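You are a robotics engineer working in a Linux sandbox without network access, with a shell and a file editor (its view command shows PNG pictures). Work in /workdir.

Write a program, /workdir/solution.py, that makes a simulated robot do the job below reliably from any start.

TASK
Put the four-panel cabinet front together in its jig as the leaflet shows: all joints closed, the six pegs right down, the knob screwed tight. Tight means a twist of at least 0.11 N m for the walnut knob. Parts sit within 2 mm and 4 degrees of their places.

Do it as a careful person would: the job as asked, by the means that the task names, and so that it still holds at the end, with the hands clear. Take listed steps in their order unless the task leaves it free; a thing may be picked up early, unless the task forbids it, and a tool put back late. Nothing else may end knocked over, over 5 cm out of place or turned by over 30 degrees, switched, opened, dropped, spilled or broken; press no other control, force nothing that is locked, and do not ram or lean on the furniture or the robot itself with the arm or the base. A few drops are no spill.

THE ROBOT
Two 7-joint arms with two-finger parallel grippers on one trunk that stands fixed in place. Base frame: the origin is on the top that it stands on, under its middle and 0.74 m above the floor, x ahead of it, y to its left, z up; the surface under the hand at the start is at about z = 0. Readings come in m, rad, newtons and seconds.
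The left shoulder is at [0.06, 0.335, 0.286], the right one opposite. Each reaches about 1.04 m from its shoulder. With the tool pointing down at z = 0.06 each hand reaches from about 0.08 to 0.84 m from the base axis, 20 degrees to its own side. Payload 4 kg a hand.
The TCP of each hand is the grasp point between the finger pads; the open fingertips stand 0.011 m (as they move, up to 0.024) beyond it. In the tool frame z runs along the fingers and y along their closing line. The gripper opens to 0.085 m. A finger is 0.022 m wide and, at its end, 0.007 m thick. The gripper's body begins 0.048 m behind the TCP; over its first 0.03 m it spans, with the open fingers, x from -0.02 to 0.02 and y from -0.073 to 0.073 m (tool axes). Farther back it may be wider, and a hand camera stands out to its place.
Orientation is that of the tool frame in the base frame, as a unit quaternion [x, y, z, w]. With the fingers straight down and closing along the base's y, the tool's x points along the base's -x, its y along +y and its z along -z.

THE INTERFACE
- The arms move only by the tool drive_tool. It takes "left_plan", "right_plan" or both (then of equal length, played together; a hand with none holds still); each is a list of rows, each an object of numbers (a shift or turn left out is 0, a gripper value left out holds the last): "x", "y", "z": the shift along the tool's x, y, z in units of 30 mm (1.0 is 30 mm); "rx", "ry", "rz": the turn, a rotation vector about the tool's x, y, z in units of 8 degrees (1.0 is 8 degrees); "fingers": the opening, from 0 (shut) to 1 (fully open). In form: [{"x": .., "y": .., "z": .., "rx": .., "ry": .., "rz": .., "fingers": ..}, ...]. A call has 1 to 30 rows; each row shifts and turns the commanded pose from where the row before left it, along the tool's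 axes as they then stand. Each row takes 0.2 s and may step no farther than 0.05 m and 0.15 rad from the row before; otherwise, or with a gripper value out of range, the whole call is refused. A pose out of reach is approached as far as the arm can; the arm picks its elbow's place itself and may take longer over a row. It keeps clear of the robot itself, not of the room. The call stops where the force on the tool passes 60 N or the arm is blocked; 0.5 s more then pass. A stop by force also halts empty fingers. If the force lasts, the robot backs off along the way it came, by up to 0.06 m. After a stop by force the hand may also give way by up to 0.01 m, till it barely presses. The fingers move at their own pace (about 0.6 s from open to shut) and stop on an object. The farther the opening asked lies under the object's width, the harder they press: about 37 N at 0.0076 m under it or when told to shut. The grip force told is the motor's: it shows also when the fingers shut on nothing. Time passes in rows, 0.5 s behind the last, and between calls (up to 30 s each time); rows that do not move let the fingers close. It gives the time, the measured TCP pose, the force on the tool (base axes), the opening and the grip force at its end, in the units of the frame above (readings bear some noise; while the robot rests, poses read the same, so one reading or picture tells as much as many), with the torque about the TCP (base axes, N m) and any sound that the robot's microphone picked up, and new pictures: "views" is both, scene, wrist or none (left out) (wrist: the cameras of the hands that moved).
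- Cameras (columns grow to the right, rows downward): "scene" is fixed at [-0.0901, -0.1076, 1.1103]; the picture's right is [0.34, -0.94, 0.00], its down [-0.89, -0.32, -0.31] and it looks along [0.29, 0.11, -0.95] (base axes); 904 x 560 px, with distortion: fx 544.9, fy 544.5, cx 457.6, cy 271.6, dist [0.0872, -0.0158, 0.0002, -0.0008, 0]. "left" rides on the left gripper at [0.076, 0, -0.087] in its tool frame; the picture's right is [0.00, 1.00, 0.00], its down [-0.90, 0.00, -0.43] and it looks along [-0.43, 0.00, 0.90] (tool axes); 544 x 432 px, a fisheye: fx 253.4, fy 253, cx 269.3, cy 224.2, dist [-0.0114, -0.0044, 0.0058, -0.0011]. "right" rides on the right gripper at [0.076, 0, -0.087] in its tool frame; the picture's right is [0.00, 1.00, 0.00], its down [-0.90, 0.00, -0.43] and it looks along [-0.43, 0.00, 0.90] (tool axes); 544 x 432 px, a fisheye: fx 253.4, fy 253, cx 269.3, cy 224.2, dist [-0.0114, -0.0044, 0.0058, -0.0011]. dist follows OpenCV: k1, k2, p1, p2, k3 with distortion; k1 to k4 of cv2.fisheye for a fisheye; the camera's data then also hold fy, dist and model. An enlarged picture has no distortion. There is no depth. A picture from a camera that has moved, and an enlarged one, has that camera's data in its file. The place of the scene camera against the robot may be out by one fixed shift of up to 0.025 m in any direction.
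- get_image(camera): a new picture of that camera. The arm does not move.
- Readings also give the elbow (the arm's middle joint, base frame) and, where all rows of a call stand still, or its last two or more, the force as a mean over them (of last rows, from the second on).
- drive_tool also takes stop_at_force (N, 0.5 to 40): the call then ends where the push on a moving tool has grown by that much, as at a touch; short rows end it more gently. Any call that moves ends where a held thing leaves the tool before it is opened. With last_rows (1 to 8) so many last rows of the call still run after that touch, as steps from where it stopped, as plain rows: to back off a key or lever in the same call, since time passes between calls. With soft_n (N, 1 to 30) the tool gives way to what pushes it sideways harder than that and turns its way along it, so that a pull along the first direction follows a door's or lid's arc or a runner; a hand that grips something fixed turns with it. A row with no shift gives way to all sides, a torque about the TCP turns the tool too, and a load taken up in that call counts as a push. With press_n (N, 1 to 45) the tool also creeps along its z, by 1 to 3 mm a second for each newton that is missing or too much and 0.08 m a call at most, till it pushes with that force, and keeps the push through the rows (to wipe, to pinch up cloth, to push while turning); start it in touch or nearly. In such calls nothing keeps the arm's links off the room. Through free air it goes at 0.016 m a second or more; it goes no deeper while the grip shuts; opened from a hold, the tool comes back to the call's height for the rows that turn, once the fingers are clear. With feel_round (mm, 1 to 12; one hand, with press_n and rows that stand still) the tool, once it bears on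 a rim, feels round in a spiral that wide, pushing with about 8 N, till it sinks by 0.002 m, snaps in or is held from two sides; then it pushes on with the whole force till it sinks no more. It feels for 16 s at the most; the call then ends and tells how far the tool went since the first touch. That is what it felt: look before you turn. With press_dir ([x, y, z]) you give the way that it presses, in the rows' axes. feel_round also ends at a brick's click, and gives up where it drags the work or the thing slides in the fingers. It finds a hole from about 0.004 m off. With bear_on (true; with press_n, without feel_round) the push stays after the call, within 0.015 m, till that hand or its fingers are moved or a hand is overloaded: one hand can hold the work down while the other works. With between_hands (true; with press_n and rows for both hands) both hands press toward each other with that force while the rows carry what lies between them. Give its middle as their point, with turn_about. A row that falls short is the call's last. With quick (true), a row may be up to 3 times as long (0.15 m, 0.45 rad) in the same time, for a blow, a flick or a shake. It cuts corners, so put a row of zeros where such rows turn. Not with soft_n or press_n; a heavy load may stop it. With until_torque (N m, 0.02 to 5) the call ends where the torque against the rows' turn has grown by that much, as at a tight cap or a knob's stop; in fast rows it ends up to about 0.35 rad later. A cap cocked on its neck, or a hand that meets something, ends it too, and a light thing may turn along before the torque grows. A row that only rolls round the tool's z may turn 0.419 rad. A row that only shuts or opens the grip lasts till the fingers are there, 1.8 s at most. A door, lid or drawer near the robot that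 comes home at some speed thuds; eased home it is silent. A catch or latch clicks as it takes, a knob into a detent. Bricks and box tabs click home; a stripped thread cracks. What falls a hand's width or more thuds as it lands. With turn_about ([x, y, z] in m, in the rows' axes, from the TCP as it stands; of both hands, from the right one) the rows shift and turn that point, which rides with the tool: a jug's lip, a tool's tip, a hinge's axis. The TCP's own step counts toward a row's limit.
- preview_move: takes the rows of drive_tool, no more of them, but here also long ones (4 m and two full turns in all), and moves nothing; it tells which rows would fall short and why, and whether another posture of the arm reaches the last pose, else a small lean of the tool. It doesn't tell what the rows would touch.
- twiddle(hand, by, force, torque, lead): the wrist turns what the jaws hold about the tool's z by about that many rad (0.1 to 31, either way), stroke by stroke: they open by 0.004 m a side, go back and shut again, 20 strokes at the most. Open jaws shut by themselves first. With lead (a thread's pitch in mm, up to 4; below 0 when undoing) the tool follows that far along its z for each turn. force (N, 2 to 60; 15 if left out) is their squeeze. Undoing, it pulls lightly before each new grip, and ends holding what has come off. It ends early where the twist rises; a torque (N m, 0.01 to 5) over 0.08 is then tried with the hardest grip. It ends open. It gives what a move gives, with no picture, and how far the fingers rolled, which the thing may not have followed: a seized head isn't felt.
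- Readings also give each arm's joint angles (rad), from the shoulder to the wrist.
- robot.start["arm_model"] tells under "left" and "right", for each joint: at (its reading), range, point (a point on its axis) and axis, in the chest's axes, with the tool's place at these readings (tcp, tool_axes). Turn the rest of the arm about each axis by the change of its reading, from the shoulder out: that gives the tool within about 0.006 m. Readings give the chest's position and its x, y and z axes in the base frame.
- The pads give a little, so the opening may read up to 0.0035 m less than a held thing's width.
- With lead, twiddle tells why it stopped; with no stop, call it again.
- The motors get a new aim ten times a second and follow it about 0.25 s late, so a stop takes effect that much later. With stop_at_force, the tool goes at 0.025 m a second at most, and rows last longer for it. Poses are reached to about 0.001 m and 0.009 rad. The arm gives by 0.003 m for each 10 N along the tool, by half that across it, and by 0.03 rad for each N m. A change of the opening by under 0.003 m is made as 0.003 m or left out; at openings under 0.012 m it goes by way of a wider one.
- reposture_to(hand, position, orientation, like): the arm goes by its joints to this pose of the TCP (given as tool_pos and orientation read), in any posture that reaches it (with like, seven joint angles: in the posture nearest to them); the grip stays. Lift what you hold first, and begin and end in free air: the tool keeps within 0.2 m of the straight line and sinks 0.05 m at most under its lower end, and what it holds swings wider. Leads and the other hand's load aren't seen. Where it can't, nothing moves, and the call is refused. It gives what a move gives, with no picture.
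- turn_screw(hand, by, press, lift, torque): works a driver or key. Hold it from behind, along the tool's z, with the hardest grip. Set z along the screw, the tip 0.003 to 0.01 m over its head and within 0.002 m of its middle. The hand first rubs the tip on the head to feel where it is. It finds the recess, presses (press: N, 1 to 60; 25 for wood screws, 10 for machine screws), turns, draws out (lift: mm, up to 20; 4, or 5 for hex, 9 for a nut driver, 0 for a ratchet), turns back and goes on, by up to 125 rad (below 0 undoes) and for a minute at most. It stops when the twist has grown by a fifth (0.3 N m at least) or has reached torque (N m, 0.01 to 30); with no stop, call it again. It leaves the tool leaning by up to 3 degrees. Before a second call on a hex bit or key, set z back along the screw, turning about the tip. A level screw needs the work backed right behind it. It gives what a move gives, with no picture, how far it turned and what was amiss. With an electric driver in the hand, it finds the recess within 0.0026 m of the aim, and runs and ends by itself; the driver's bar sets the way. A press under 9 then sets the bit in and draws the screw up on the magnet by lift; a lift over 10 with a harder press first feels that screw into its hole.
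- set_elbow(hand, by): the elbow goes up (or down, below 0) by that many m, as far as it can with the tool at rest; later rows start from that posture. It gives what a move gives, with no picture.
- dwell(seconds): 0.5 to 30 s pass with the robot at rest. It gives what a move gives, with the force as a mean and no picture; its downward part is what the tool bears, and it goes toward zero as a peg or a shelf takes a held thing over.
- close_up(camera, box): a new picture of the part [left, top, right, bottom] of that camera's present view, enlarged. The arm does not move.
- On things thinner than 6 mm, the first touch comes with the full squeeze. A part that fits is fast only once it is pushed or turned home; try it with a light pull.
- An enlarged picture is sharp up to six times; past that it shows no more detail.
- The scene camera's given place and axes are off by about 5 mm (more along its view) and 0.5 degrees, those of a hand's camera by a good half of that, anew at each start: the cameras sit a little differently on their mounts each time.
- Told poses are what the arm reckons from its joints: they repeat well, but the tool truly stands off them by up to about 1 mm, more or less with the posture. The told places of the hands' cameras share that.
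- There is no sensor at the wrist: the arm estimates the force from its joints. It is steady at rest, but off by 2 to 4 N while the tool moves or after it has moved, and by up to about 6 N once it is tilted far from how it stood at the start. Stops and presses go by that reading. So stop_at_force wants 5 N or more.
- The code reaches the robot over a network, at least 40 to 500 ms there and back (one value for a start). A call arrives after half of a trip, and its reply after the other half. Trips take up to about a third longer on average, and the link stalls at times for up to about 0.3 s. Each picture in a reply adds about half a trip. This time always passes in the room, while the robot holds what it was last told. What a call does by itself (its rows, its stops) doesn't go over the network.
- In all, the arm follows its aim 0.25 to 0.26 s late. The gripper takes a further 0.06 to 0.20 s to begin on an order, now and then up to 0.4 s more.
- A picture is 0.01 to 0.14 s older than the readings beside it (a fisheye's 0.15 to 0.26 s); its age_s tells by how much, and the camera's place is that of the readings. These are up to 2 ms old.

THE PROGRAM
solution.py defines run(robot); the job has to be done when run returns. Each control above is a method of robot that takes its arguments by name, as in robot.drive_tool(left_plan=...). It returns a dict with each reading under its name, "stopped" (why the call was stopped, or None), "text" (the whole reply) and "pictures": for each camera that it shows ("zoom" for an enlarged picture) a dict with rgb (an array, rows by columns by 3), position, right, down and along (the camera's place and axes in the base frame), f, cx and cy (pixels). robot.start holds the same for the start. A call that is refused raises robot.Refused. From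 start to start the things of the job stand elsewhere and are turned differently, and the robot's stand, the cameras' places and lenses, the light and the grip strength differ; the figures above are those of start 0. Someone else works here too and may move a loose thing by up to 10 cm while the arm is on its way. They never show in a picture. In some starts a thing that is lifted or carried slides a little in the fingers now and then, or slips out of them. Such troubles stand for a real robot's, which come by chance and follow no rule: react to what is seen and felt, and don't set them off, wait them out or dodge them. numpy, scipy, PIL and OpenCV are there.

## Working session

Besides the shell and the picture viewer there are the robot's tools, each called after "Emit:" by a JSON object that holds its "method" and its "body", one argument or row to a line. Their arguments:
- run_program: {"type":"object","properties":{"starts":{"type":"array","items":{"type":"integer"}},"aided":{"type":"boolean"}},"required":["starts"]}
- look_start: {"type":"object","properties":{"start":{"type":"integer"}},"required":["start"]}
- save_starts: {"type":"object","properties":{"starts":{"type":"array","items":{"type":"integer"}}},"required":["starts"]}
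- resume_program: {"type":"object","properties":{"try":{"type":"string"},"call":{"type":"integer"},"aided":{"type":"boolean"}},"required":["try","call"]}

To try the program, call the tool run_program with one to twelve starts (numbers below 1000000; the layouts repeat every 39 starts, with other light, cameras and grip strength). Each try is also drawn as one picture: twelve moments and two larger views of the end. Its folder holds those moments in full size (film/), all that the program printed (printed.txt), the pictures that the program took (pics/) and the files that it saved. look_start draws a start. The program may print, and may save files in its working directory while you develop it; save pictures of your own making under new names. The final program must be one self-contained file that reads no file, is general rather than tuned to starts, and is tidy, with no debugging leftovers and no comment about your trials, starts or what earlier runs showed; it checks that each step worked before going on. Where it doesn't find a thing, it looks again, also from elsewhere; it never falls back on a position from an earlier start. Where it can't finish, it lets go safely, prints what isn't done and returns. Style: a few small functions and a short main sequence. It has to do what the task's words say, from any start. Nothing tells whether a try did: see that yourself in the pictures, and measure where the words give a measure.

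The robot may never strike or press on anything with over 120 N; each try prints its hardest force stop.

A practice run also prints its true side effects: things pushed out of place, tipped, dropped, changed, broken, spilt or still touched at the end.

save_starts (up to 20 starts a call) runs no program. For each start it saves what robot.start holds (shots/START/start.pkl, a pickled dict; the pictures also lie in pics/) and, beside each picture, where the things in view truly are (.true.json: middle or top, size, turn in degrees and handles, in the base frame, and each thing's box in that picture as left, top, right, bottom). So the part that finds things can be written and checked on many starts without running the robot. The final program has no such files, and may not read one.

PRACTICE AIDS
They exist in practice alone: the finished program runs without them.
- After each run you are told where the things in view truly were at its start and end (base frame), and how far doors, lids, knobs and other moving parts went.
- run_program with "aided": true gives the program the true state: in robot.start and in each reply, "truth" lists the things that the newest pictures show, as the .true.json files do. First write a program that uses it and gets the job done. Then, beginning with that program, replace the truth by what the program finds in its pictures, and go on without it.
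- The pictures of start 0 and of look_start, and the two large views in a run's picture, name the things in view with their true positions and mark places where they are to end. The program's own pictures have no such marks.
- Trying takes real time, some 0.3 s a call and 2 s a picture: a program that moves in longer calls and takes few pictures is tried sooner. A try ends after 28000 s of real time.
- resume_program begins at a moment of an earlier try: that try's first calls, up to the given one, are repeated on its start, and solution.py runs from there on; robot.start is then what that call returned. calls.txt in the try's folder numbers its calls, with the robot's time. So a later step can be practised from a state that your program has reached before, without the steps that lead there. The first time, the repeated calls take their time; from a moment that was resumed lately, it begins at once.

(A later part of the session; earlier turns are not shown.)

```bash
cd /workdir && cat src/f_handle.py src/f_recover.py
```

```text
# ---------------------------------------------------------------- taking and setting down

@dataclass(eq=False)
class Hold:
    """How an arm works on a part: the tool's pose in the part's frame, and the opening that it comes down with."""
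    arm: Arm
    grip: np.ndarray
    opening: float


def width_of(part):
    return 2. * SHAPES[part.kind][0][1][1]


def grip_pose(width, along, tip, yaw, tilt):
    """The tool's pose in a part's frame with the fingers' lowest corner at the height tip."""
    return pose(along, 0, tip + 11 * abs(np.sin(np.radians(tilt))), yaw, tilt) @ DOWN @ pose(z=-finger_reach(width))


def grips(part, tilts=TILTS, alongs=()):
    """The ways to take a part, each as (cost, grip, opening)."""
    alongs = alongs or {'stile': (0, 30, -30, 70, -70, 105, -105), 'rail': (0, 20, -20, 38, -38), 'muntin': (0, 25, -25),
                        'panel': (0, 28, -28), 'fallen peg': (8, -8)}.get(part.kind, (0,))
    tips = {'rail': (4, 12), 'peg': (27,), 'knob': (11,), 'fallen peg': (.5,), 'fallen knob': (.5,),
            'fallen stile': (17,), 'fallen rail': (17,), 'fallen muntin': (14,)}.get(part.kind, (3.5,))
    yaws, width = range(0, 360, 30) if part.kind in ROUND else (0, 180), width_of(part)
    return [(abs(along) / 35 + abs(tilt) / 12 + (tilt < -20) + .1 * tips.index(tip) - play / 10, grip_pose(width, along, tip, yaw, tilt), width + play)
            for along in alongs for tip in tips for yaw in yaws for tilt in tilts for play in (10, 22)[:max(part.doubts, 1)]]


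def approach(tool):
    """The poses that lead down to a grip: hovering, just above it, and at it."""
    return [pose(z=26) @ tool @ pose(z=-74), pose(z=26) @ tool, tool]


def course(hold, frames):
    """The poses of a hand that comes down at the first of the frames, goes through them and leaves from the last."""
    tools = [frame @ hold.grip for frame in frames]
    return approach(tools[0]) + (tools[1:] + approach(tools[-1])[1::-1] if tools[1:] else [])


def can_do(bench, part, hold, frames):
    """Whether the hand can come down on the part at the first of the frames and go with it through the others."""
    above, *work = course(hold, frames)
    boxes, balls = bench.things(but=part), hand_balls(hold.opening)
    fits = all(np.all(box_gaps(np.c_[carry(tool, balls[:, :3]), balls[:, 3]], boxes + bench.room()) > balls[:, 3] / 4) for tool in work[1:len(frames) + 1])
    return fits and reachable(bench, hold.arm, above, work, hold.opening, boxes)


def holds(bench, choices, frames):
    """The chosen grips with either arm, each as (cost of work at these frames, hold), the cheapest first."""
    costed = [(cost + sum(awkwardness(bench, arm, frame @ grip) for frame in frames), Hold(arm, grip, opening))
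              for cost, grip, opening in choices for arm in bench.arms]
    return sorted(costed, key=lambda pair: pair[0])


def plan_work(bench, part, choices, frames):
    """The cheapest hold that goes with the part through the frames."""
    for _, hold in holds(bench, choices, frames[-1:]):
        if can_do(bench, part, hold, frames):
            return hold
    raise Trouble(f'no hand can get at the {part.kind}')


def plan_carry(bench, part, goals, tilts=TILTS):
    """The cheapest (cost, hold, goal) that takes the part to one of the goals, or None."""
    choices = [(cost + awkwardness(bench, hold.arm, goal @ hold.grip), hold, goal)
               for cost, hold in holds(bench, grips(part, tilts), [part.frame]) for goal in goals]
    can_take = functools.cache(lambda hold: can_do(bench, part, hold, [part.frame]))
    return next(((cost, hold, goal) for cost, hold, goal in sorted(choices, key=lambda choice: choice[0])
                 if can_take(hold) and can_do(bench, part, hold, [goal])), None)


def gaps_round(bench, part, frame, boxes=()):
    """The gaps that points round the foot of the part, lying at this frame, would have to the room and the boxes, or all else."""
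    boxes = (boxes or bench.things(but=part)) + bench.room()[1:] + [box(pose(*arm.shoulder[:2]), (-45, 45), (-45, 45), (0, 300)) for arm in bench.arms]
    edge = carry(frame, outline(part.kind)[:, :3] * [1, 1, 0] + [0, 0, 6])
    return box_gaps(np.c_[edge, np.zeros(len(edge))], boxes)


def free_spots(bench, part):
    """Frames on the bare bench where the part could lie for a while, the nearest to the jig first."""
    spots = grid(bench.jig.frame, (-200, 300), (-520, 520), 0, 40).reshape(-1, 3)
    for spot in sorted(spots, key=lambda spot: norm(spot - bench.jig.frame[:3, 3])):
        yield from (frame for frame in (pose(*spot[:2], 0, yaw) for yaw in range(0, 360, 45)) if gaps_round(bench, part, frame).min() > 25)


def takes(bench, part, frame):
    """The holds that can take the part if it lies at this frame, the cheapest first."""
    return (hold for _, hold in holds(bench, grips(part), [frame]) if can_do(bench, part, hold, [frame]))


def plan_detour(bench, part, goals, tilts=TILTS):
    """A (hold, spot) that takes the part to a spot from which another hold takes it to one of the goals."""
    possible = list(itertools.islice(takes(bench, part, part.frame), 4))
    for spot in free_spots(bench, part) if possible else ():
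        hold = next((hold for hold in possible if can_do(bench, part, hold, [spot])), None)
        before, part.frame = part.frame, spot
        onward = hold and plan_carry(bench, part, goals, tilts[:1])
        part.frame = before
        if onward:
            return hold, spot
    return None


def touches(part, height, alongs=(0,)):
    """The ways to set the lowest point of the shut fingers at a height over a part's middle line, each as (cost, grip, opening)."""
    return [(abs(along) / 20 + abs(tilt) / 12, pose(along, 0, height, yaw, tilt) @ DOWN @ pose(9 * np.sign(tilt), 0, -finger_reach(0)), 0)
            for along in alongs for yaw in range(0, 360, 30) for tilt in TILTS]


def plan_drag(bench, part):
    """A (hold, frame): fingertips on the part's top that draw it to where a hand can grip it, past nothing that has to stay put."""
    def crowding(track, boxes=()):
        return [np.sum(gaps_round(bench, part, frame, boxes) < 5) for frame in track]

    length, _, top = np.max(SHAPES[part.kind], (0, 2))
    firm = [b for other in [bench.jig] + bench.parts if other.fitted or other.kind in ('jig', 'rack') for b in other.boxes()]
    tracks = [[pose(*carry(pose(yaw=yaw), (share * distance, 0, 0))) @ part.frame for share in (0, .1, .4, .7, 1)]
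              for distance in (70, 120) for yaw in range(0, 360, 30)]
    tracks = [track for track in tracks if max(np.diff(crowding(track, firm))) <= 0]
    for track in sorted(tracks, key=lambda track: sum(crowding(track)) - min(gaps_round(bench, part, track[-1]).min(), 40)):
        if all(any(takes(bench, part, frame)) for frame in track[3:]):
            for _, hold in holds(bench, touches(part, top + 2, (0, length / 2, -length / 2)), [part.frame]):
                if can_do(bench, part, hold, [part.frame, track[-1]]):
                    return hold, track[-1]
    raise Trouble(f'no hand can get at the {part.kind}')


def hover(bench, part, hold, frames):
    """Brings the hand over the first of the frames, ready for work at them."""
    above, *work = course(hold, frames)
    travel(bench, hold.arm, above, work, hold.opening, bench.things(but=part))


def check_place(bench, arm, part):
    """Measures the part from where the hand hovers; one that was missed twice may lean, and is left to the fingers to confirm."""
    if not measure(bench, look(bench, arm, part.corners()), part) and part.doubts < 2:
        raise Lost(part, 'is not where it was thought to be')


def come_down(part, hold):
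    """Takes the hovering hand down to the part."""
    arm, (_, above, at) = hold.arm, approach(part.frame @ hold.grip)
    if not (arm.drive(straight(arm.aim, above), hold.opening) and norm(between(above, arm.measured)[0]) < 6 and arm.feel(at)):
        arm.mishaps.append(at)
        raise Lost(part, 'or something else was in the way of the fingers')


def take(part, hold):
    """Comes down on the part and shuts the fingers on it."""
    arm = hold.arm
    come_down(part, hold)
    arm.set_fingers(0)
    if not -4 < arm.opening - width_of(part) < 2:
        raise Lost(part, 'was not between the fingers')
    part.doubts = 0


def let_go(arm, opening):
    """Opens the fingers so far, takes the hand up from its work, and opens it wide."""
    way_up = approach(arm.aim)[1::-1]
    for _ in range(2):
        if arm.drive([arm.aim] + straight(arm.aim, *way_up), opening, opening, opening, 85):
            return


def go(arm, *stations):
    if not arm.drive(straight(arm.aim, *stations, step=25)) or arm.opening < 3:
        raise Trouble(f'the {arm.name} arm was stopped: {arm.reply["stopped"]}')


def set_down(part, hold, goal):
    """Lowers the part, which is held over the goal, and lets it go."""
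    go(hold.arm, pose(z=22) @ goal @ hold.grip)
    hold.arm.feel(goal @ hold.grip, force=15)
    part.frame = goal
    let_go(hold.arm, hold.opening)


def set_aside(bench, part, hold):
    """Puts the held part back, or else on a free spot of the bench."""
    go(hold.arm, pose(z=max(150 - hold.arm.aim[2, 3], 0)) @ hold.arm.aim)
    for spot in itertools.chain([part.frame], free_spots(bench, part)):
        if can_do(bench, part, hold, [spot]):
            hover(bench, part, hold, [spot])
            return set_down(part, hold, spot)


def check_held(part, arm):
    """A part that has slipped out of the fingers is to be sought under the hand."""
    if arm.opening < width_of(part) - 5 or 'left the tool' in (arm.reply['stopped'] or ''):
        part.frame = pose(*arm.measured[:2, 3])
        raise Lost(part, 'slipped out of the fingers')


@contextlib.contextmanager
def carrying(bench, part, hold):
    """Watches over a part in the air, and sets it aside after trouble."""
    arm, (length, width, height) = hold.arm, np.max(SHAPES[part.kind], (0, 2))
    middles = [(x, 0, height / 2) for x in np.linspace(width - length, length - width, int(length / 12) + 1)]
    arm.load = [(*middle, min(width, 16)) for middle in carry(inv(hold.grip), middles)]
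    try:
        yield
    except Trouble:
        check_held(part, arm)
        with contextlib.suppress(Trouble):
            set_aside(bench, part, hold)
        check_held(part, arm)
        raise
    finally:
        arm.load = []


def bring(bench, part, hold, goal):
    """Takes the part from where it lies and holds it high over the goal."""
    hover(bench, part, hold, [part.frame])
    check_place(bench, hold.arm, part)
    take(part, hold)
    with carrying(bench, part, hold):
        go(hold.arm, *approach(hold.arm.aim)[1::-1])
        hover(bench, part, hold, [goal])


def shift(bench, part, hold, goal):
    """Takes the part from where it lies and sets it down at the goal."""
    bring(bench, part, hold, goal)
    with carrying(bench, part, hold):
        set_down(part, hold, goal)


def drag(bench, part):
    """Draws the part along under the fingertips, feeling for its top, as it may lean; it has to be found again after that."""
    hold, end = plan_drag(bench, part)
    arm, step = hold.arm, (end - part.frame)[:2, 3]
    hover(bench, part, hold, [part.frame, end])
    measure(bench, look(bench, arm, part.corners()), part)
    arm.set_fingers(0)
    arm.feel(*approach(pose(z=-7) @ part.frame @ hold.grip)[1:], force=10)
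    arm.drive(straight(arm.aim, pose(*step) @ arm.aim, step=6), press_n=12, press_dir=(-arm.aim[2, :3]).tolist())
    arm.aim = arm.measured
    let_go(arm, 0)
    part.frame = end
    raise Lost(part, 'had to be drawn clear')


def plan_fetch(bench, part, goals, tilts=TILTS):
    """The (hold, goal) that carries the part to one of the goals, after moving it to a better spot if that is needed."""
    plan = plan_carry(bench, part, goals, tilts)
    if plan is None:
        detour = plan_detour(bench, part, goals, tilts)
        if detour is None:
            drag(bench, part)
        shift(bench, part, *detour)
        plan = plan_carry(bench, part, goals, tilts)
    if plan is None:
        raise Trouble(f'no hand can carry the {part.kind} to its place')
    return plan[1:]


def handiest(bench, parts, goals):
    """Of parts that are alike, the one that is easiest to carry to the goals."""
    return min(parts, key=lambda part: (plan_carry(bench, part, goals) or [np.inf])[0])


# ---------------------------------------------------------------- what has fallen or was moved

def relocate(bench, part):
    """Seeks a part that is not where it was thought to be: from above that place, then over the whole bench, at last half hidden."""
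    place = part.frame[:3, 3]
    near = look_at(bench, place[None], [place + (x, y, 340) for x, y in ((0, 0), (80, 0), (80, 100), (80, -100))], None)
    views = [near] if near else []
    for least, shift in (.55, 0), (.55, 50), (.35, None):
        if views and part not in find_parts(bench, views, part, least):
            return
        if shift is not None:
            views += [view for arm in bench.arms for view in survey(bench, arm, shift)]
    raise Trouble(f'a {part.kind} is not to be found')


def lies_right(bench, view, part):
    """Whether the picture shows the part's outline, and neither a muntin's groove nor the knob's screw hole on top."""
    if not measure(bench, view, part):
        return False
    if part.kind == 'knob':
        middle, top = (np.median(view.colours(grid(part.frame, (-r, r), (-r, r), 29, .5))[0]) for r in (1.5, 6))
        print('KNOBTOP', middle - top)  # dev
        return middle > top - .3
    return not (part.kind == 'muntin' and shows_groove(view, part.frame @ pose(0, -10, 22)))


def roll_over(bench, bar):
    """Tips a bar that lies on its side over its lower edge, so far that it falls flat as the fingers draw back, if there is room."""
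    for side in (1, -1):
        track = [bar.frame @ rigid((0, 10 * side, 0), (-side * angle, 0, 0)) @ pose(y=-10 * side) for angle in np.linspace(0, .92, 5)]
        hold = next((hold for hold in takes(bench, bar, bar.frame) if can_do(bench, bar, hold, track)), None)
        if hold and gaps_round(bench, bar, bar.frame @ pose(y=35 * side)).min() > 5:
            hover(bench, bar, hold, track)
            check_place(bench, hold.arm, bar)
            arm, moved = hold.arm, bar.frame @ inv(track[0])
            take(bar, hold)
            arm.feel(*(moved @ frame @ hold.grip for frame in track[1:]), force=20)
            back = arm.aim @ pose(z=-40)
            arm.drive([arm.aim] * 2 + straight(arm.aim, back, pose(z=110) @ back, step=20), width_of(bar) + 6)
            raise Lost(bar, 'had to be rolled over')


def lay_aside(bench, part, turn=0):
    """Takes the part to a free spot, and on the way turns it head up by so many degrees."""
    goals = [spot @ pose(0, 0, 15, 0, -turn) @ pose(z=-15) for spot in itertools.islice(free_spots(bench, part), 32)]
    shift(bench, part, *plan_fetch(bench, part, goals, (45, -45) if turn else TILTS))
    raise Lost(part, 'had to be laid aside')


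def set_right(bench, view, part):
    """Frees a part that leans on something, or turns one over that lies on its side or on its head."""
    kind, part.doubts = part.kind, 2
    try:
        part.kind = 'fallen ' + kind
        if kind == 'knob':
            find_parts(bench, [look(bench, view.arm)], part)
            lay_aside(bench, part, 90)
        if part.kind in SHAPES and measure(bench, view, part):
            roll_over(bench, part)
            lay_aside(bench, part)
    finally:
        part.kind = kind
    find_parts(bench, [look(bench, view.arm)], part)
    lay_aside(bench, part)


def recover(bench, part):
    """Finds a lost part again and, unless it lies right or is on its way home, sets it right."""
    if 'peg' in part.kind:
        return find_pegs(bench)
    part.doubts += 1
    relocate(bench, part)
    view = look_down_on(bench, part)
    if view and not (lies_right(bench, view, part) and part.doubts < 2 or on_stud(bench, part)
                     or any((progress(bench, part, seat) or -99) > seat.entry + 15 for seat in SEATS if part.kind in seat.name)):
        set_right(bench, view, part)
```

```bash
cd /workdir && cat src/g_assemble.py src/h_fasten.py src/z_main.py; cat dev_log.py dev_x.py
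```

```text
# ---------------------------------------------------------------- the frame and its panels

@dataclass
class Seat:
    """A part's lane in the jig, and the x at which it is set down, to which the fingers slide and then push it, and of its home."""
    name: str
    y: float
    yaw: float
    entry: float
    release: float
    push: float
    home: float

    def frame(self, jig, x, aside=0., turn=0.):
        return jig @ pose(x, self.y + aside, BOARD, self.yaw + turn)


# Parts that have a stop are pushed towards a point beyond it. Muntins and outer panels float in their grooves.
SEATS = [Seat('plain stile', 0, 90, 70, 92, 126, 110),
         *(Seat(name, y, yaw, 12, 51, 57, 41) for name, y, yaw in (('middle rail', 0, 0), ('end rail', 114, 180), ('end rail', -114, 0))),
         *(Seat(name, y, 90, *stages) for name, *stages in (('panel', -65, 48, 89, 73), ('muntin', -50, 14, 41.5, 41), ('panel', -65, -16, 8.5, 9))
           for y in (57, -57)),
         Seat('knob stile', 0, -90, -60, -50, -12, -28)]

# Parts that fill their gaps go in askew, as (x, aside, turn): one corner first, then along that side of the gap
# until the other corner is in as well. A panel first eases the middle rail aside with its inner corner.
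ASKEW = {'plain stile': ((78, -3, 0), (85.5, -3, -2.5), (85.5, 3, -2.5), (91, 2.5, 0)),
         'muntin': ((-30, 0, 0), (-28, -2, -4), (-22.5, -2, -4), (-22.5, 3, -4), (-17.5, 2, -1)),
         'panel': ((-66, 2, 6), (-60, 2, 6), (-60, -5, 6), (-66, -2, 3), (-66, -2, -6), (-60, -2, -6), (-60, 5, -6), (-55, 1, 0))}


def entries(bench, seat):
    """The frames in which a part may be set down before its lane; an end rail keeps off the side block there."""
    aside = -5 * np.sign(seat.y) * (seat.name == 'end rail')
    turns = (0, 180) if seat.name in ('middle rail', 'panel', 'muntin') else (0,)
    return [seat.frame(bench.jig.frame, seat.entry, aside, turn) for turn in turns]


def way_in(seat, jig):
    """The frames that a held part goes through into the mouth of its lane."""
    stations, out = ((seat.entry + 3, 0, 0), *ASKEW.get(seat.name, ())), np.sign(seat.y) or 1
    return [seat.frame(jig, x, aside * out, turn * out) for x, aside, turn in stations]


def progress(bench, part, seat):
    """The jig's x of a part that lies in or before its lane, else None."""
    for turn in range(len(entries(bench, seat))):
        frame = part.frame @ pose(yaw=180 * turn)
        x, y, _ = carry(inv(bench.jig.frame), frame[:3, 3])
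        if abs(y - seat.y) < 12 and seat.entry - 15 < x < seat.home + 5 and abs(wrapped(yaw_of(inv(bench.jig.frame) @ frame) - seat.yaw)) < 10:
            part.frame = frame
            return x
    return None


def advance(hold, seat, goal, force):
    """Moves the hand along the lane towards the x of goal; what sticks early is worked from side to side."""
    arm = hold.arm

    def reached():
        return (inv(arm.jig) @ arm.measured @ inv(hold.grip))[0, 3]

    def feel(*stations):
        return arm.feel(*(seat.frame(arm.jig, *station) @ hold.grip for station in stations), force=force, step=3)

    if not feel((goal, 0)) and reached() < min(goal, seat.home) - 5:
        print('WIGGLE at', reached())  # dev
        feel(*((reached() + ahead, aside) for ahead, aside in ((2, 0), (3, -3.5), (4, 3.5), (5, 0))), (goal, 0))
    return reached()


def slide_in(bench, part, seat):
    """Grips the part that lies before its lane and slides it in as far as the fingers have room; returns the arm."""
    floats = part.kind not in HOLES
    frames = [part.frame, *way_in(seat, bench.jig.frame), seat.frame(bench.jig.frame, min(seat.release, seat.home))]
    hold = plan_work(bench, part, grips(part, alongs=(0,) * floats), frames)
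    arm = hold.arm
    hover(bench, part, hold, frames)
    check_place(bench, arm, part)
    take(part, hold)
    if arm.feel(*(frame @ hold.grip for frame in way_in(seat, arm.jig)), force=15, step=3):
        if floats:
            # Only when it lies loose on the board is its tongue level with the grooves.
            arm.set_fingers(arm.opening + 4)
        advance(hold, seat, seat.release, 16)
    reached = arm.measured @ inv(hold.grip)
    part.frame = pose(*reached[:2, 3], BOARD, yaw_of(reached))
    let_go(arm, hold.opening)
    print('SLID', seat.name, (inv(arm.jig) @ reached)[:3, 3])  # dev
    if (progress(bench, part, seat) or seat.entry) < min(seat.release, seat.home) - 5:
        raise Trouble(f'the {seat.name} caught on its way in')
    return arm


def push_home(bench, part, seat):
    """Pushes the part along its lane with shut fingers; returns the arm."""
    back = np.max(SHAPES[part.kind], (0, 2))[int(part.kind != 'rail')] + (11.5 if part.kind in ('panel', 'rail') else 12.3)
    pushes = [(abs(tilt) / 12, inv(pose(yaw=seat.yaw)) @ pose(-back) @ grip_pose(0, 0, 3.5, yaw, tilt), 0)
              for yaw in (90, -90) for tilt in TILTS[:5]]
    start = progress(bench, part, seat) - 8
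    frames = [seat.frame(bench.jig.frame, x) for x in (start, seat.home)]
    hold = plan_work(bench, part, pushes, frames)
    arm = hold.arm
    hover(bench, part, hold, frames)
    part.frame = seat.frame(arm.jig, start)
    come_down(part, hold)
    reached = advance(hold, seat, seat.push, 20)
    print('PUSH', seat.name, 'reached', round(reached - seat.home, 2))  # dev
    part.frame = seat.frame(arm.jig, min(reached, seat.home))
    back_off = seat.frame(arm.jig, reached - 4) @ hold.grip
    arm.drive(straight(arm.aim, back_off, pose(z=26) @ back_off, pose(35) @ approach(back_off)[0]), 0, 0, 0, 85)
    return arm


def short_of_home(bench, arm, part, seat):
    """How far a picture shows the rear edge of a part in its lane to be short of home."""
    view = look(bench, arm, part.corners())
    rear, _ = np.min(carry(inv(arm.jig), part.corners()), axis=0)[:2]
    edges = np.c_[outline(part.kind), np.ones(len(outline(part.kind)))]
    edges = edges[(carry(inv(arm.jig) @ part.frame, edges[:, :3])[:, 0] < rear + 1) & (edges[:, 3:5] @ part.frame[0, :2] < -.9)]
    edges = edges[view.sees(carry(part.frame, edges[:, :3]))]
    frames = np.array([pose(x) @ part.frame for x in np.arange(-6, 6, .1)])
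    scores = contrasts(view, frames, edges, .6).mean(1)
    print('REAR', seat.name, round(scores.max(), 1), round(carry(inv(arm.jig), frames[np.argmax(scores), :3, 3])[0] - seat.home, 2), len(edges))  # dev
    if not scores.max() > 2:
        raise Lost(part, 'is not in its lane')
    part.frame = frames[np.argmax(scores)]
    return seat.home - carry(inv(arm.jig), part.frame[:3, 3])[0]


def close_up_joints(bench, part, seat):
    if short_of_home(bench, push_home(bench, part, seat), part, seat) > 3.5:
        raise Trouble(f'the {seat.name} did not go home')


def install(bench, seat):
    """Fetches a part for the seat, unless one is already on its way there, and works it home."""
    identify(bench)
    parts = bench.loose(seat.name)
    part = next((part for part in parts if progress(bench, part, seat) is not None), None)
    if part is None:
        part = handiest(bench, parts, entries(bench, seat))
        shift(bench, part, *plan_fetch(bench, part, entries(bench, seat)))
    arm = slide_in(bench, part, seat) if progress(bench, part, seat) < min(seat.release, seat.home) - 5 else None
    if not (arm and part.kind == 'rail' and short_of_home(bench, arm, part, seat) < 1.5):
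        close_up_joints(bench, part, seat)
    part.fitted = True


# ---------------------------------------------------------------- the pegs and the knob

def upright(part, place):
    """Frames that stand a round part at a place, turned any way; for a fallen peg, on either end."""
    ends = [pose(0, 0, 21, 0, tilt) @ pose(z=-4) for tilt in (90, -90)] if part.kind == 'fallen peg' else [pose()]
    return [pose(*place, yaw) @ end for yaw in range(0, 360, 30) for end in ends]


def on_stud(bench, part):
    return part.kind == 'knob' and norm((part.frame[:3, 3] - carry(bench.named('knob stile').frame, STUD))[:2]) < 6


def bring_over(bench, part, place, foot, find, tilts):
    """Fetches a round part and holds it over the hole or stud that find sees near the place; returns its hold and goal."""
    hold, goal = plan_fetch(bench, part, upright(part, (*place[:2], foot)), tilts)
    bring(bench, part, hold, goal)
    view = look(bench, hold.arm, around(place, 14))
    print('FOUND', find(view, place) - place)  # dev
    return hold, pose(*(find(view, place) - place)[:2]) @ goal


def lower_onto(hold, goal, force):
    """Lowers the held part towards the goal until it touches; returns how far above the goal it has stayed."""
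    down = goal @ hold.grip
    go(hold.arm, pose(z=26) @ down)
    hold.arm.feel(pose(z=-1) @ down, force=force, step=1.5)
    print('LOWERED', hold.arm.measured[2, 3] - down[2, 3])  # dev
    return hold.arm.measured[2, 3] - down[2, 3]


def press_down(bench, part, force):
    """Presses on a round part's top with shut fingers; returns how far that stands above where it should."""
    hold = plan_work(bench, part, touches(part, SHAPES[part.kind][0][2][1] + 18), [part.frame])
    arm, down = hold.arm, pose(z=-18) @ part.frame @ hold.grip
    hover(bench, part, hold, [part.frame])
    look(bench, arm, around(part.corners(), 25))  # dev
    come_down(part, hold)
    arm.feel(pose(z=-14) @ down, force=force, step=2)
    height = arm.measured[2, 3] - down[2, 3]
    print('TOP', part.kind, height)  # dev
    let_go(arm, 0)
    if height < -4:
        raise Lost(part, 'does not stand in its place')
    return height


def set_peg(bench, peg, hole):
    """Sets the peg into the hole, trying all round where it lands on the rim. False, and it is put back, if it sinks nowhere."""
    tilts = (45, -45) if peg.kind == 'fallen peg' else TILTS[:5]
    hold, goal = bring_over(bench, peg, hole, PEG_FOOT, find_hole, tilts)
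    with carrying(bench, peg, hold):
        for offset in (0, 0), (3, 0), (-3, 0), (0, 3), (0, -3):
            if lower_onto(hold, pose(*offset) @ goal, 12) < 8:
                break
        else:
            set_aside(bench, peg, hold)
            return False
    peg.kind, peg.name, peg.frame = 'peg', 'set peg', pose(*(goal @ pose(z=4))[:2, 3], PEG_FOOT)
    let_go(hold.arm, hold.opening)
    return True


def drive_peg(bench, hole):
    pegs = bench.loose('peg', 'fallen peg')
    peg = min(pegs, key=lambda peg: (not peg.name, not peg.doubts, norm(peg.frame[:3, 3] - hole)))
    if not (peg.name or set_peg(bench, peg, hole)) or press_down(bench, peg, 15) > 3:
        close_up_joints(bench, bench.named('knob stile'), SEATS[-1])
        raise Trouble('a peg did not go right down')
    peg.fitted = True


def screw_knob(bench):
    """Sets the knob on its stud, screws it on until the twist has risen well past tight, and feels that it is down."""
    knob, stud = bench.named('knob'), carry(bench.named('knob stile').frame, STUD)
    if on_stud(bench, knob):
        knob.frame = pose(*stud)
        hold = plan_work(bench, knob, grips(knob, TILTS[:1]), [knob.frame])
        hover(bench, knob, hold, [knob.frame])
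        take(knob, hold)
    else:
        hold, goal = bring_over(bench, knob, stud, stud[2], lambda view, place: find_stud(view, place)[0], TILTS[:1])
        with carrying(bench, knob, hold):
            lower_onto(hold, goal, 6)
        knob.frame = goal
    arm = hold.arm
    for _ in range(3):
        arm.order('twiddle', hand=arm.name, by=22, force=20, torque=.18, lead=1)
        arm.aim, stop = arm.measured, arm.reply['stopped'] or ''
        print('KNOB height', (arm.measured - knob.frame @ hold.grip)[2, 3], stop)  # dev
        look(bench, arm, around(stud, 25))  # dev
        if stop:
            break
    let_go(arm, hold.opening)
    if press_down(bench, knob, 12) > 3 or 'rose to the torque' not in stop:
        raise Trouble('the knob is not tight')
    knob.fitted = True


# ---------------------------------------------------------------- the job

def look_round(bench):
    """Finds all the parts, and how the hands' cameras sit."""
    views = []
    for arm in bench.arms[::-1]:
        views += survey(bench, arm)
        calibrate(bench, arm)
    for view in views:
        view.camera = view.tool @ view.arm.mount
    counts = {'stile': 2, 'rail': 3, 'muntin': 2, 'panel': 4, 'rack': 1, 'knob': 1}
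    bench.parts = [Part(kind) for kind, count in counts.items() for _ in range(count)]
    if find_parts(bench, views):
        views += [view for arm in bench.arms for view in survey(bench, arm, 50)]
        for part in find_parts(bench, views):
            raise Trouble(f'a {part.kind} is not to be found')
    bench.parts += [Part('peg', bench.named('rack').frame) for _ in range(6)]
    find_pegs(bench)


def clear_hands(bench):
    """Lets go of whatever a hand still holds, lowering it first until it rests, and takes the hands up."""
    for arm in bench.arms:
        if 3 < arm.opening < 60 and arm.reply[arm.name + '_grasp_force'] > 5:
            arm.feel(pose(z=30 - arm.aim[2, 3]) @ arm.aim)
        if arm.opening < 80 or arm.aim[2, 3] < 85:
            let_go(arm, arm.opening + 10)


def persist(bench, step, *details):
    """Does a step; where it goes wrong, lets go, seeks what is lost and starts over."""
    lost = None
    for tries_left in reversed(range(9)):
        try:
            if lost:
                recover(bench, lost)
            return step(bench, *details)
        except Trouble as trouble:
            clear_hands(bench)
            if not tries_left:
                raise
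            print(f'{trouble}; trying again')
            lost = trouble.part if isinstance(trouble, Lost) else None


def assemble(bench):
    for seat in SEATS:
        persist(bench, install, seat)
    for name in ('plain stile', 'knob stile'):
        for hole in carry(bench.named(name).frame, HOLES['stile']):
            persist(bench, drive_peg, hole)
    persist(bench, screw_knob)
    persist(bench, close_up_joints, bench.named('knob stile'), SEATS[-1])


def run(robot):
    bench = Bench(robot, [Arm(robot, name) for name in ('left', 'right')])
    try:
        views = [View(bench, arm, robot.start['pictures'][arm.name]) for arm in bench.arms]
        bench.jig = find_jig(bench, views)
        bench.leaflet = find_leaflet(bench, views)
        persist(bench, look_round)
        assemble(bench)
        print('The cabinet front is together.')
    except Trouble as trouble:
        left = [part.name or part.kind for part in bench.parts if not part.fitted and part.kind != 'rack']
        print(f'Not done, because {trouble}. Not fitted: {", ".join(left) or "nothing"}.')


# ================= DEV ONLY =================
import pickle, time, traceback, inspect, copy
np.set_printoptions(precision=2, suppress=True, linewidth=220)
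DEV = dict(calls=0, truth=None, views=0, clock=0)
class Proxy:
    def __init__(s, r): s.r = r; s.start = r.start; s.Refused = r.Refused; DEV['truth'] = r.start.get('truth')
    def __getattr__(s, n):
        f = getattr(s.r, n)
        def g(**k):
            DEV['calls'] += 1
            r = f(**k)
            if r.get('pictures'): DEV['truth'] = r.get('truth')
            DEV['clock'] = r.get('clock', DEV['clock'])
            if n in ('twiddle',) or 'feel_round' in k: print('   TEXT', DEV['clock'], ' | '.join(l for l in r['text'].split('\n') if not l.startswith(('left_', 'right_', 'chest', 'clock')))[:500])
            elif n == 'drive_tool' and ('short' in r.get('text', '') or 'reach' in r.get('text', '')): print('   SHORT', ' | '.join(l for l in r['text'].split('\n') if not l.startswith(('left_', 'right_', 'chest', 'clock')))[:400])
            elif 'sound' in r or 'heard' in r.get('text', ''): print('   SOUND', r.get('sound'), r['text'][:200].replace('\n', ' | '))
            return r
        return g
_view_init, _drive, _reposture, _measure, _persist, _run = View.__init__, Arm.drive, Arm.reposture, measure, persist, run
def _vi(self, bench, arm, picture):
    _view_init(self, bench, arm, picture)
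    self.tag = '/'.join(f.function for f in inspect.stack()[1:8] if f.function[0] not in '<_')
    self.n = DEV['views']; DEV['views'] += 1; self.truth = DEV['truth']
    rec = dict(arm=arm.name, tint=arm.tint, armjig=arm.jig, picture=picture, tool=self.tool, camera=self.camera, opening=self.opening, blockers=self.blockers, tag=self.tag, truth=self.truth, leaflet=bench.leaflet,
               clock=DEV['clock'], jig=None if bench.jig is None else bench.jig.frame.copy(), parts=[(p.kind, p.name, None if p.frame is None else p.frame.copy(), p.fitted) for p in bench.parts])
    with open('views.pkl', 'ab') as f: pickle.dump(rec, f)
    print(f'  VIEW {self.n} call {DEV["calls"]} {self.tag}')
View.__init__ = _vi
def _dr(self, poses, *opening, **k):
    lim = self.limits; self.limits = lim + [-1, 1]
    pred = self.follow(self.joints, poses); self.limits = lim
    ok = _drive(self, poses, *opening, **k)
    sh, tu = between(poses[-1], self.measured)
    who = [f.function for f in inspect.stack()[1:5] if f.function != "_dr2"]
    print(f"  {DEV['calls']:4d} {self.reply['clock']:6.1f} {self.name[0]} {who[0][:9]:9s} {who[1][:9]:9s} n{len(poses):2d} to {poses[-1][:3, 3].round(1)} err {poses[-1][:3, :3] @ sh} {(poses[-1][:3, :3] @ tu * 1000).round()} dq {np.abs(pred[-1] - self.joints).max() if pred else -1:.2f} w {self.opening:.1f} F {self.force.round(1)} {(self.reply['stopped'] or '')[:60]}")
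    return ok
Arm.drive = _dr
_sf = Arm.set_fingers
def _sfl(self, opening):
    _sf(self, opening)
    sh, tu = between(self.aim, self.measured)
    print(f"  {DEV['calls']:4d} {self.reply['clock']:6.1f} {self.name[0]} fingers {opening:.1f} err {self.aim[:3, :3] @ sh} w {self.opening:.1f} F {self.force.round(1)} {(self.reply['stopped'] or '')[:60]}")
Arm.set_fingers = _sfl
def _rp(self, joints, *a):
    q0 = self.joints
    ok = _reposture(self, joints, *a)
    print(f"  {DEV['calls']:4d} {self.reply['clock']:6.1f} {self.name[0]} REPOSTURE {q0} -> {joints} got {self.joints} {self.reply['stopped'] or ''}")
    return ok
Arm.reposture = _rp
def true_of(view, part):
    things = view.truth['things'] if isinstance(view.truth, dict) else view.truth or []
    c = [t for t in things if part.kind.split()[-1] in t['name'].split()[-1] or part.kind == 'muntin' and 'muntin' in t['name']]
    return min(c, key=lambda t: norm(np.multiply(t['centre'][:2], 1000) - part.frame[:2, 3])) if c else None
def measure(bench, view, part, *a, **k):
    b = part.frame
    r = _measure(bench, view, part, *a, **k)
    t = true_of(view, part)
    e = '' if t is None else f"| {t['name']} off {part.frame[:2, 3] - np.multiply(t['centre'][:2], 1000)} {wrapped(yaw_of(part.frame) - t['yaw'] - 90 * (part.kind == 'rail')):.1f} z {t['foot_top_z']} tilt {t['tilt']}"
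    j = inv(bench.jig.frame) @ part.frame
    print(f'  MEASURE v{view.n} {part.kind} {part.name} {r} moved {part.frame[:2, 3] - b[:2, 3]} {wrapped(yaw_of(part.frame) - yaw_of(b)):.1f} jig {j[:2, 3]} {yaw_of(j):.1f} {e}')
    return r
_soh = short_of_home
def short_of_home(bench, arm, part, seat):
    r = _soh(bench, arm, part, seat)
    import types
    t = true_of(types.SimpleNamespace(truth=DEV['truth']), part)
    if t: print('   TRUE', t['name'], t['centre'], t['yaw'], 'x-home', round(t['centre'][0] * 1000 - 311.7 - seat.home, 1))
    return r
def dump(bench, name):
    st = dict(arms=[{k: v for k, v in a.__dict__.items() if k not in ('robot', 'reply')} for a in bench.arms], jig=bench.jig.frame, leaflet=bench.leaflet,
              parts=[p.__dict__ for p in bench.parts], calls=DEV['calls'], lens={a.name: {k: (v if k != 'rgb' else v.shape) for k, v in bench.robot.start['pictures'][a.name].items()} for a in bench.arms})
    pickle.dump(st, open(f'state_{DEV["calls"]}.pkl', 'wb'))
def persist(bench, step, *place):
    print(f'STEP {step.__name__} call {DEV["calls"]} clock {DEV["clock"]}', *[f'{p.name} {p.y}' for p in place if isinstance(p, Seat)])
    dump(bench, step.__name__)
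    return _persist(bench, step, *place)
def run(robot):
    try:
        _run(Proxy(robot))
    except Exception:
        print(traceback.format_exc())
    print('END clock', DEV['clock'], 'calls', DEV['calls'], 'cpu', time.process_time())
    print(' ' * 2500)

# ---- drops on purpose in the course of the job
RNG = np.random.default_rng(int(time.time() * 7) % 100000)
ODDS = {'peg': .2, 'knob': .9, 'stile': .08, 'rail': .1, 'muntin': .2, 'panel': .1}
_bring, _drive2 = bring, Arm.drive
def bring(bench, part, hold, goal):
    DEV['drop'] = RNG.random() < ODDS.get(part.kind, 0)
    if DEV['drop']: ODDS[part.kind] /= 4
    DEV['kind'] = part.kind
    try: _bring(bench, part, hold, goal)
    finally: DEV['drop'] = False
def _dr2(self, poses, *opening, **k):
    if DEV.get('drop') and self.load and inspect.stack()[1].function == 'move' and len(poses) > 2:
        DEV['drop'] = False
        n = RNG.integers(min(len(poses) - 2, 14))
        _drive2(self, poses[:n + 2], *[0] * n, self.opening + 10)
        self.set_fingers(85)
        print('DROPPED ON PURPOSE', DEV['kind'], self.measured[:3, 3])
        self.reply['stopped'] = 'left the tool'
        return False
    return _drive2(self, poses, *opening, **k)
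Arm.drive = _dr2
```

```bash
cd /workdir && cat tmp/t32.py; echo ------; cat tmp/t33.py; echo -----; cat tmp/t34.py; echo -----; cat tmp/sub.py; echo ----; cat tmp/t29.py; echo ----; cat tmp/mock.py; echo; cat tmp/tr.sh tmp/lg.sh; ls; ls tries 2>/dev/null | tail -15
```

```text
import sys;sys.path.insert(0,'tmp');from mock import *
load(globals())
ims=[]
for d in sorted(glob.glob('runs/01[56]_start*')):
    V=read_views(d[5:],globals())
    for v in V:
        if 'look_down_on' in v.tag and ('test_knob' in v.tag or 'recover' in v.tag):
            b=bench_of(v,globals());k=next(p for p in b.parts if 'knob' in p.kind)
            h,w=v.picture['rgb'].shape[:2]
            if norm(v.pixels(k.frame[:3,3]+[0,0,15])-[w/2,h/2])>90: continue
            u=next(u for u in V[v.n::-1] if u.picture.get('model')=='fisheye' and u.arm.name==v.arm.name)
            P=grid(pose(),MAP_X,MAP_Y,17,3);seen=u.sees(P)&~crossed(u.camera[:3,3],P,b.room()[1:]);c=u.colours(P);gl=u.rgb(P).max(0)>243
            white=np.median(c[:,seen&~gl&(c[0]>np.percentile(c[0,seen&~gl],70)-.4)],axis=1)
            points=grid(pose(*k.frame[:3,3]),(-35,35),(-35,35),15,.5)
            bright,warm,green=(cv2.GaussianBlur(l,(0,0),1.5) for l in v.colours(points)-white[:,None,None])
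            m=(warm>.11)&(-green-.015-(bright+.1)/30>0)
            m=cv2.morphologyEx(m.astype(np.uint8),cv2.MORPH_CLOSE,np.ones((15,15)))
            n,lab=cv2.connectedComponents(m);m=lab==1+np.argmax(np.bincount(lab.ravel(),minlength=2)[1:])
            dep=cv2.distanceTransform(m.astype(np.uint8),cv2.DIST_L2,5)
            head=points[dep>dep.max()-4].mean(0);foot=m&(norm(points-head,axis=-1)>16.5)
            im=rgb_at(v,points)//1;im[m^cv2.erode(m.astype(np.uint8),np.ones((3,3))).astype(bool)]=(0,255,0);im[foot]=(0,0,255)
            im=cv2.resize(im,(250,250));dv=head-points[foot].mean(0) if foot.any() else [0,0]
            cv2.putText(im,f'{d[-7:]} {v.n} r{dep.max()/2:.0f} f{foot.sum()/4:.0f} {np.degrees(np.arctan2(dv[1],dv[0])):.0f}',(2,12),0,.45,(0,255,255));ims.append(im)
while len(ims)%6: ims.append(ims[0]*0)
cv2.imwrite('tmp/o.jpg',np.vstack([np.hstack(ims[i:i+6]) for i in range(0,len(ims),6)]))
------
import sys;sys.path.insert(0,'tmp');from mock import *
load(globals())
for d in sorted(glob.glob('runs/01[56]_start*')):
    V=read_views(d[5:],globals());out=[]
    for v in V[:-1]:
        w=V[v.n+1]
        if 'relocate' in v.tag and 'look_at' in v.tag and 'look_down_on' in w.tag:
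            b=bench_of(w,globals());k=next(p for p in b.parts if 'knob' in p.kind)
            if norm(w.pixels(k.frame[:3,3]+[0,0,15])-np.array(w.picture['rgb'].shape[1::-1])/2)>90: continue
            m=material_maps(b,[v])['walnut'];m[~covered(k,25)]=-1
            (s1,f1),(s2,f2)=best_match(m,'knob'),best_match(m,'fallen knob')
            out.append(f'v{w.n} {s1:.2f} {s2:.2f} yaw {yaw_of(f2):.0f} off {norm(v.camera[:2,3]-k.frame[:2,3]):.0f}')
    print(d[9:],' | '.join(out[:5]))
-----
import sys;__name__='x';exec(open('tmp/t31.py').read())
R=[]
for d,v,b,part,was,f in cases('016_start*'):
    if part.kind!='peg' or 'find_pegs' not in v.tag: continue
    ok=measure(b,v,part)
    c=v.colours(grid(part.frame,(-2,2),(-2,2),41,1))[1].mean()-v.arm.tint
    R.append((d,v.n,ok,c))
import collections
for d in sorted({r[0] for r in R}): print(d,sorted(collections.Counter(round(float(r[3]),1) for r in R if r[0]==d and r[2]).items()),'failed',sorted(collections.Counter(round(float(r[3]),1) for r in R if r[0]==d and not r[2]).items()))
-----
def sub(p,*pairs):
    s=open(p).read()
    for a,b in pairs:
        assert a in s,(p,a)
        s=s.replace(a,b)
    open(p,'w').write(s)
def cut(p,a,b,new):
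    s=open(p).read();i=s.index(a);j=s.index(b,i) if b else len(s)
    open(p,'w').write(s[:i]+new+s[j:])
----
import sys;sys.argv=sys.argv[:1];__name__='x'
exec(open('tmp/t9.py').read())
import types
relocate=lambda *a:None;find_parts=lambda *a:[];lies_right=lambda *a:False
look=lambda b,a,*x:types.SimpleNamespace(arm=a)
for s in (1,7,22):
  robot,bench=setup(s);park(bench,bench.arms[0]);park(bench,bench.arms[1])
  for kind in('knob','rail','muntin','panel'):
    t=time.time()
    try: recover(bench,bench.named(kind))
    except Trouble as e: print(s,kind,e,bench.named(kind).frame[:3,3],round(time.time()-t,1))
  peg=bench.loose('peg')[0];peg.kind='fallen peg';peg.frame=next(free_spots(bench,peg));peg.doubts=2;t=time.time()
  try: print(set_peg(bench,peg,carry(bench.jig.frame,(105,0,32))),time.time()-t)
  except Trouble as e: print(e)
----
"""kinematic mock robot"""
import pickle,sys,glob,time
import numpy as np
class Mock:
    class Refused(Exception): pass
    def __init__(s,start,G):
        s.G=G;s.start=pickle.load(open(f'/workdir/shots/{start}/start.pkl','rb'));s.clock=0;s.rep=0;s.reptime=0;s.calls=0;s.pics=0
        s.arms={n:G['Arm'](s,n) for n in('left','right')}
        for a in s.arms.values(): a.limits=a.limits+a.MARGINS[:,None]*[-1,1]
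    def reply(s):
        r=dict(stopped=None,text='',clock=s.clock,pictures={});s.calls+=1
        for n,a in s.arms.items():
            r[n+'_joint angles']=list(a.joints);r[n+'_width']=a.opening/1000;r[n+'_force']=[0,0,0];r[n+'_tool_pos']=a.aim[:3,3]/1000
            r[n+'_orientation']=s.G['Rotation'].from_matrix(a.aim[:3,:3]).as_quat()
        return r
    def drive_tool(s,**k):
        for n,a in s.arms.items():
            rows=k.get(n+'_plan',[]);assert len(rows)<=30
            for r in rows:
                sh=np.array([r.get(c,0) for c in'xyz'])*30;tu=np.radians([r.get('r'+c,0)*8 for c in'xyz'])
                assert np.linalg.norm(sh)<=50 and np.linalg.norm(tu)<=.15,(sh,tu)
                a.aim=a.aim@s.G['rigid'](sh,tu);q=a.solve(a.joints,a.aim);assert q is not None,(n,a.joints);a.joints=q
                s.clock+=max(.2,np.linalg.norm(sh)/25*('stop_at_force' in k))
                if 'fingers' in r: a.opening=85*r['fingers']
        s.clock+=.8
        return s.reply()
    def reposture_to(s,hand,position,orientation,like):
        a=s.arms[hand];dt=np.abs(a.joints-like).max()/.25+1;s.clock+=dt;s.rep+=1;s.reptime+=dt
        if s.G.get('VERB'): print('   reposture',hand,a.joints.round(2),np.round(like,2))
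        a.joints=np.array(like);a.aim=s.G['pose'](*np.multiply(position,1000));a.aim[:3,:3]=s.G['Rotation'].from_quat(orientation).as_matrix()
        return s.reply()
    def get_image(s,camera): s.pics+=1;s.clock+=.4;return dict(pictures={camera:s.start['pictures'][camera]})
    def close_up(s,camera,box): s.pics+=1;s.clock+=.4;return dict(pictures={'zoom':s.start['pictures'][camera]})
def load(G):
    for f in sorted(glob.glob('/workdir/src/[a-y]_*.py')): exec(compile(open(f).read(),f,'exec'),G)
    np.set_printoptions(precision=2,suppress=True,linewidth=170)
def read_views(run,G):
    import types
    out=[];f=open(f'/workdir/runs/{run}/views.pkl','rb')
    while True:
        try: r=pickle.load(f)
        except EOFError: break
        v=G['View'].__new__(G['View']);v.__dict__.update(r);v.arm=types.SimpleNamespace(name=r['arm']);v.n=len(out);out.append(v)
    return out
def rgb_at(v,P):
    import cv2
    return cv2.remap(v.picture['rgb'],v.pixels(P).astype(np.float32),None,cv2.INTER_LINEAR)[...,::-1].copy()
def true_parts(s,G):
    from truth import truth
    pose=G['pose'];out=[]
    for t in truth(s%39):
        n=t['name'];k=[k for k in('stile','rail','muntin','panel','peg') if k in n][0]
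        out.append(G['Part'](k,pose(t['centre'][0]*1000,t['centre'][1]*1000,8*(k=='peg'),t['yaw']+90*(k=='rail')),n))
    return out
def bench_of(v,G):
    b=G['Bench'](None,[],G['Part']('jig',v.jig),v.leaflet,[G['Part'](k,f,n,fit) for k,n,f,fit in v.parts]);v.arm.tint=v.tint;v.arm.jig=v.armjig
    return b
def things(v): return v.truth['things'] if isinstance(v.truth,dict) else v.truth or []
def centred(v,b,kind,G):
    """the part of this kind nearest to the picture's middle"""
    c=[p for p in b.parts if p.kind==kind];h,w=v.picture['rgb'].shape[:2]
    return min(c,key=lambda p:np.linalg.norm(v.pixels(p.frame[:3,3])-[w/2,h/2]))

#!/bin/bash
# tr.sh run : troubles per start
for d in $(ls -d /workdir/runs/$1_start* | sort -V); do echo "== $(basename $d)"; awk '/^STEP/{s=$0} /trying again|^DROPPED|^Not done|^The cab|Error/{if(s!=p)print " [" substr(s,6) "]"; p=s; print "    " substr($0,1,130)}' $d/printed.txt | uniq -c | sed 's/^ *1 //;s/^ *\([0-9]*\) /x\1/'; done
#!/bin/bash
# lg.sh run_start fromcall tocall [width]
awk -v a=$2 -v b=$3 '/^ +[0-9]+ +[0-9.]+ [lr] /{c=$1} c>=a&&c<=b&&NF' /workdir/runs/$1/printed.txt | sed -E 's/ +/ /g; s/\[ /[/g; s/ \]/]/g; s/ dq [-0-9.]+//; s/stopped in row ([0-9]+) \([a-z]+ hand\): the/STOP\1/; s/(VIEW [0-9]+) call [0-9]+ look\/([a-z_]+).*/\1 \2/' | cut -c1-${4:-170}
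__pycache__
dev_log.py
dev_x.py
mk.sh
pics
runs
shots
solution.py
src
start0
tmp
```

```bash
cd /workdir && ls runs | sed 's/_start.*//' | sort | uniq -c | tail -8; for r in 012 013 014 016; do echo "== $r"; for d in runs/${r}_start*; do awk -v d=$(basename $d) '/^DROPPED/{skip=1} /slipped out/{ if(skip){skip=0} else {sub(/; trying.*/,""); sub(/ slipped.*/,""); sub(/^the /,""); s=s " | " $0} } /^STEP drive_peg/{p++} /^STEP screw_knob/{k++} END{print d, "pegs", p+0, "knob", k+0, s}' $d/printed.txt; done; done
```

```text
      4 009
      1 010
      2 011
      8 012
     12 013
     12 014
     10 015
     12 016
== 012
012_start1 pegs 2 knob 1 
012_start13 pegs 2 knob 1 
012_start22 pegs 0 knob 0 
012_start3 pegs 2 knob 1 
012_start30 pegs 2 knob 1 
012_start4 pegs 2 knob 1 
012_start7 pegs 0 knob 0 
012_start9 pegs 2 knob 1 
== 013
013_start0 pegs 1 knob 0 
013_start10 pegs 0 knob 0 
013_start13 pegs 1 knob 0  | middle rail | panel | panel
013_start14 pegs 1 knob 0 
013_start16 pegs 6 knob 1  | fallen peg
013_start18 pegs 0 knob 0 
013_start22 pegs 2 knob 0 
013_start24 pegs 2 knob 0 
013_start30 pegs 0 knob 0  | panel
013_start36 pegs 0 knob 0 
013_start5 pegs 0 knob 0 
013_start7 pegs 1 knob 0 
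== 014
014_start1 pegs 6 knob 1 
014_start13 pegs 6 knob 1 
014_start2 pegs 0 knob 0  | panel | panel | panel | panel
014_start23 pegs 6 knob 1  | middle rail | end rail | end rail | panel
014_start24 pegs 6 knob 1 
014_start3 pegs 6 knob 1 
014_start49 pegs 0 knob 0  | panel | panel
014_start57 pegs 6 knob 1 
014_start6 pegs 6 knob 1 
014_start69 pegs 4 knob 0  | muntin
014_start71 pegs 0 knob 0  | muntin
014_start75 pegs 6 knob 1  | end rail
== 016
016_start104 pegs 0 knob 0 
016_start112 pegs 1 knob 0  | plain stile | panel | panel
016_start2 pegs 0 knob 0  | plain stile | panel | panel
016_start43 pegs 6 knob 1 
016_start49 pegs 2 knob 0  | plain stile | knob stile
016_start69 pegs 4 knob 0  | end rail
016_start71 pegs 3 knob 0  | knob stile
016_start82 pegs 2 knob 0 
016_start85 pegs 6 knob 1  | panel | knob stile
016_start88 pegs 6 knob 1 
016_start93 pegs 0 knob 0  | end rail | muntin
016_start97 pegs 0 knob 0  | plain stile
```

```bash
cd /workdir && sed -i 's/m=cv2.morphologyEx(m.astype(np.uint8),cv2.MORPH_CLOSE,np.ones((15,15)))/m=cv2.morphologyEx(m.astype(np.uint8),cv2.MORPH_OPEN,np.ones((5,5)))/' tmp/t32.py && python3 tmp/t32.py && python3 tmp/t33.py
```

```text
start40 v43 0.98 0.92 yaw 180 off 3 | v46 0.97 0.91 yaw -90 off 4 | v49 0.98 0.88 yaw 180 off 64
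start43 
start47 v59 0.91 0.94 yaw 0 off 30
start50 v44 0.96 0.89 yaw 180 off 10 | v47 0.88 0.87 yaw -90 off 10
start53 v45 0.89 0.93 yaw 180 off 109
start56 v70 0.97 0.91 yaw 180 off 13 | v73 0.93 0.96 yaw 0 off 42
start59 
start62 v81 0.96 0.91 yaw 180 off 5 | v84 0.92 0.85 yaw 0 off 39
start65 v43 0.98 0.90 yaw 180 off 51 | v46 0.53 0.59 yaw 90 off 603
start68 v84 0.94 0.88 yaw 180 off 18
start104 
start112 
start2 
start43 v135 0.81 0.88 yaw 60 off 337 | v140 0.90 0.95 yaw 0 off 9 | v144 0.96 0.90 yaw -90 off 13
start49 
start69 
start71 
start82 
start85 v93 0.90 0.94 yaw 0 off 57 | v97 0.89 0.92 yaw -90 off 48 | v100 0.90 0.92 yaw -90 off 5 | v105 0.90 0.93 yaw 0 off 6 | v109 0.92 0.87 yaw 180 off 52
start88 v91 0.97 0.93 yaw 180 off 161 | v96 0.94 0.88 yaw 180 off 3 | v101 0.98 0.88 yaw 90 off 3 | v106 0.93 0.87 yaw 180 off 3 | v111 0.95 0.87 yaw 180 off 3
start93 
start97 
```

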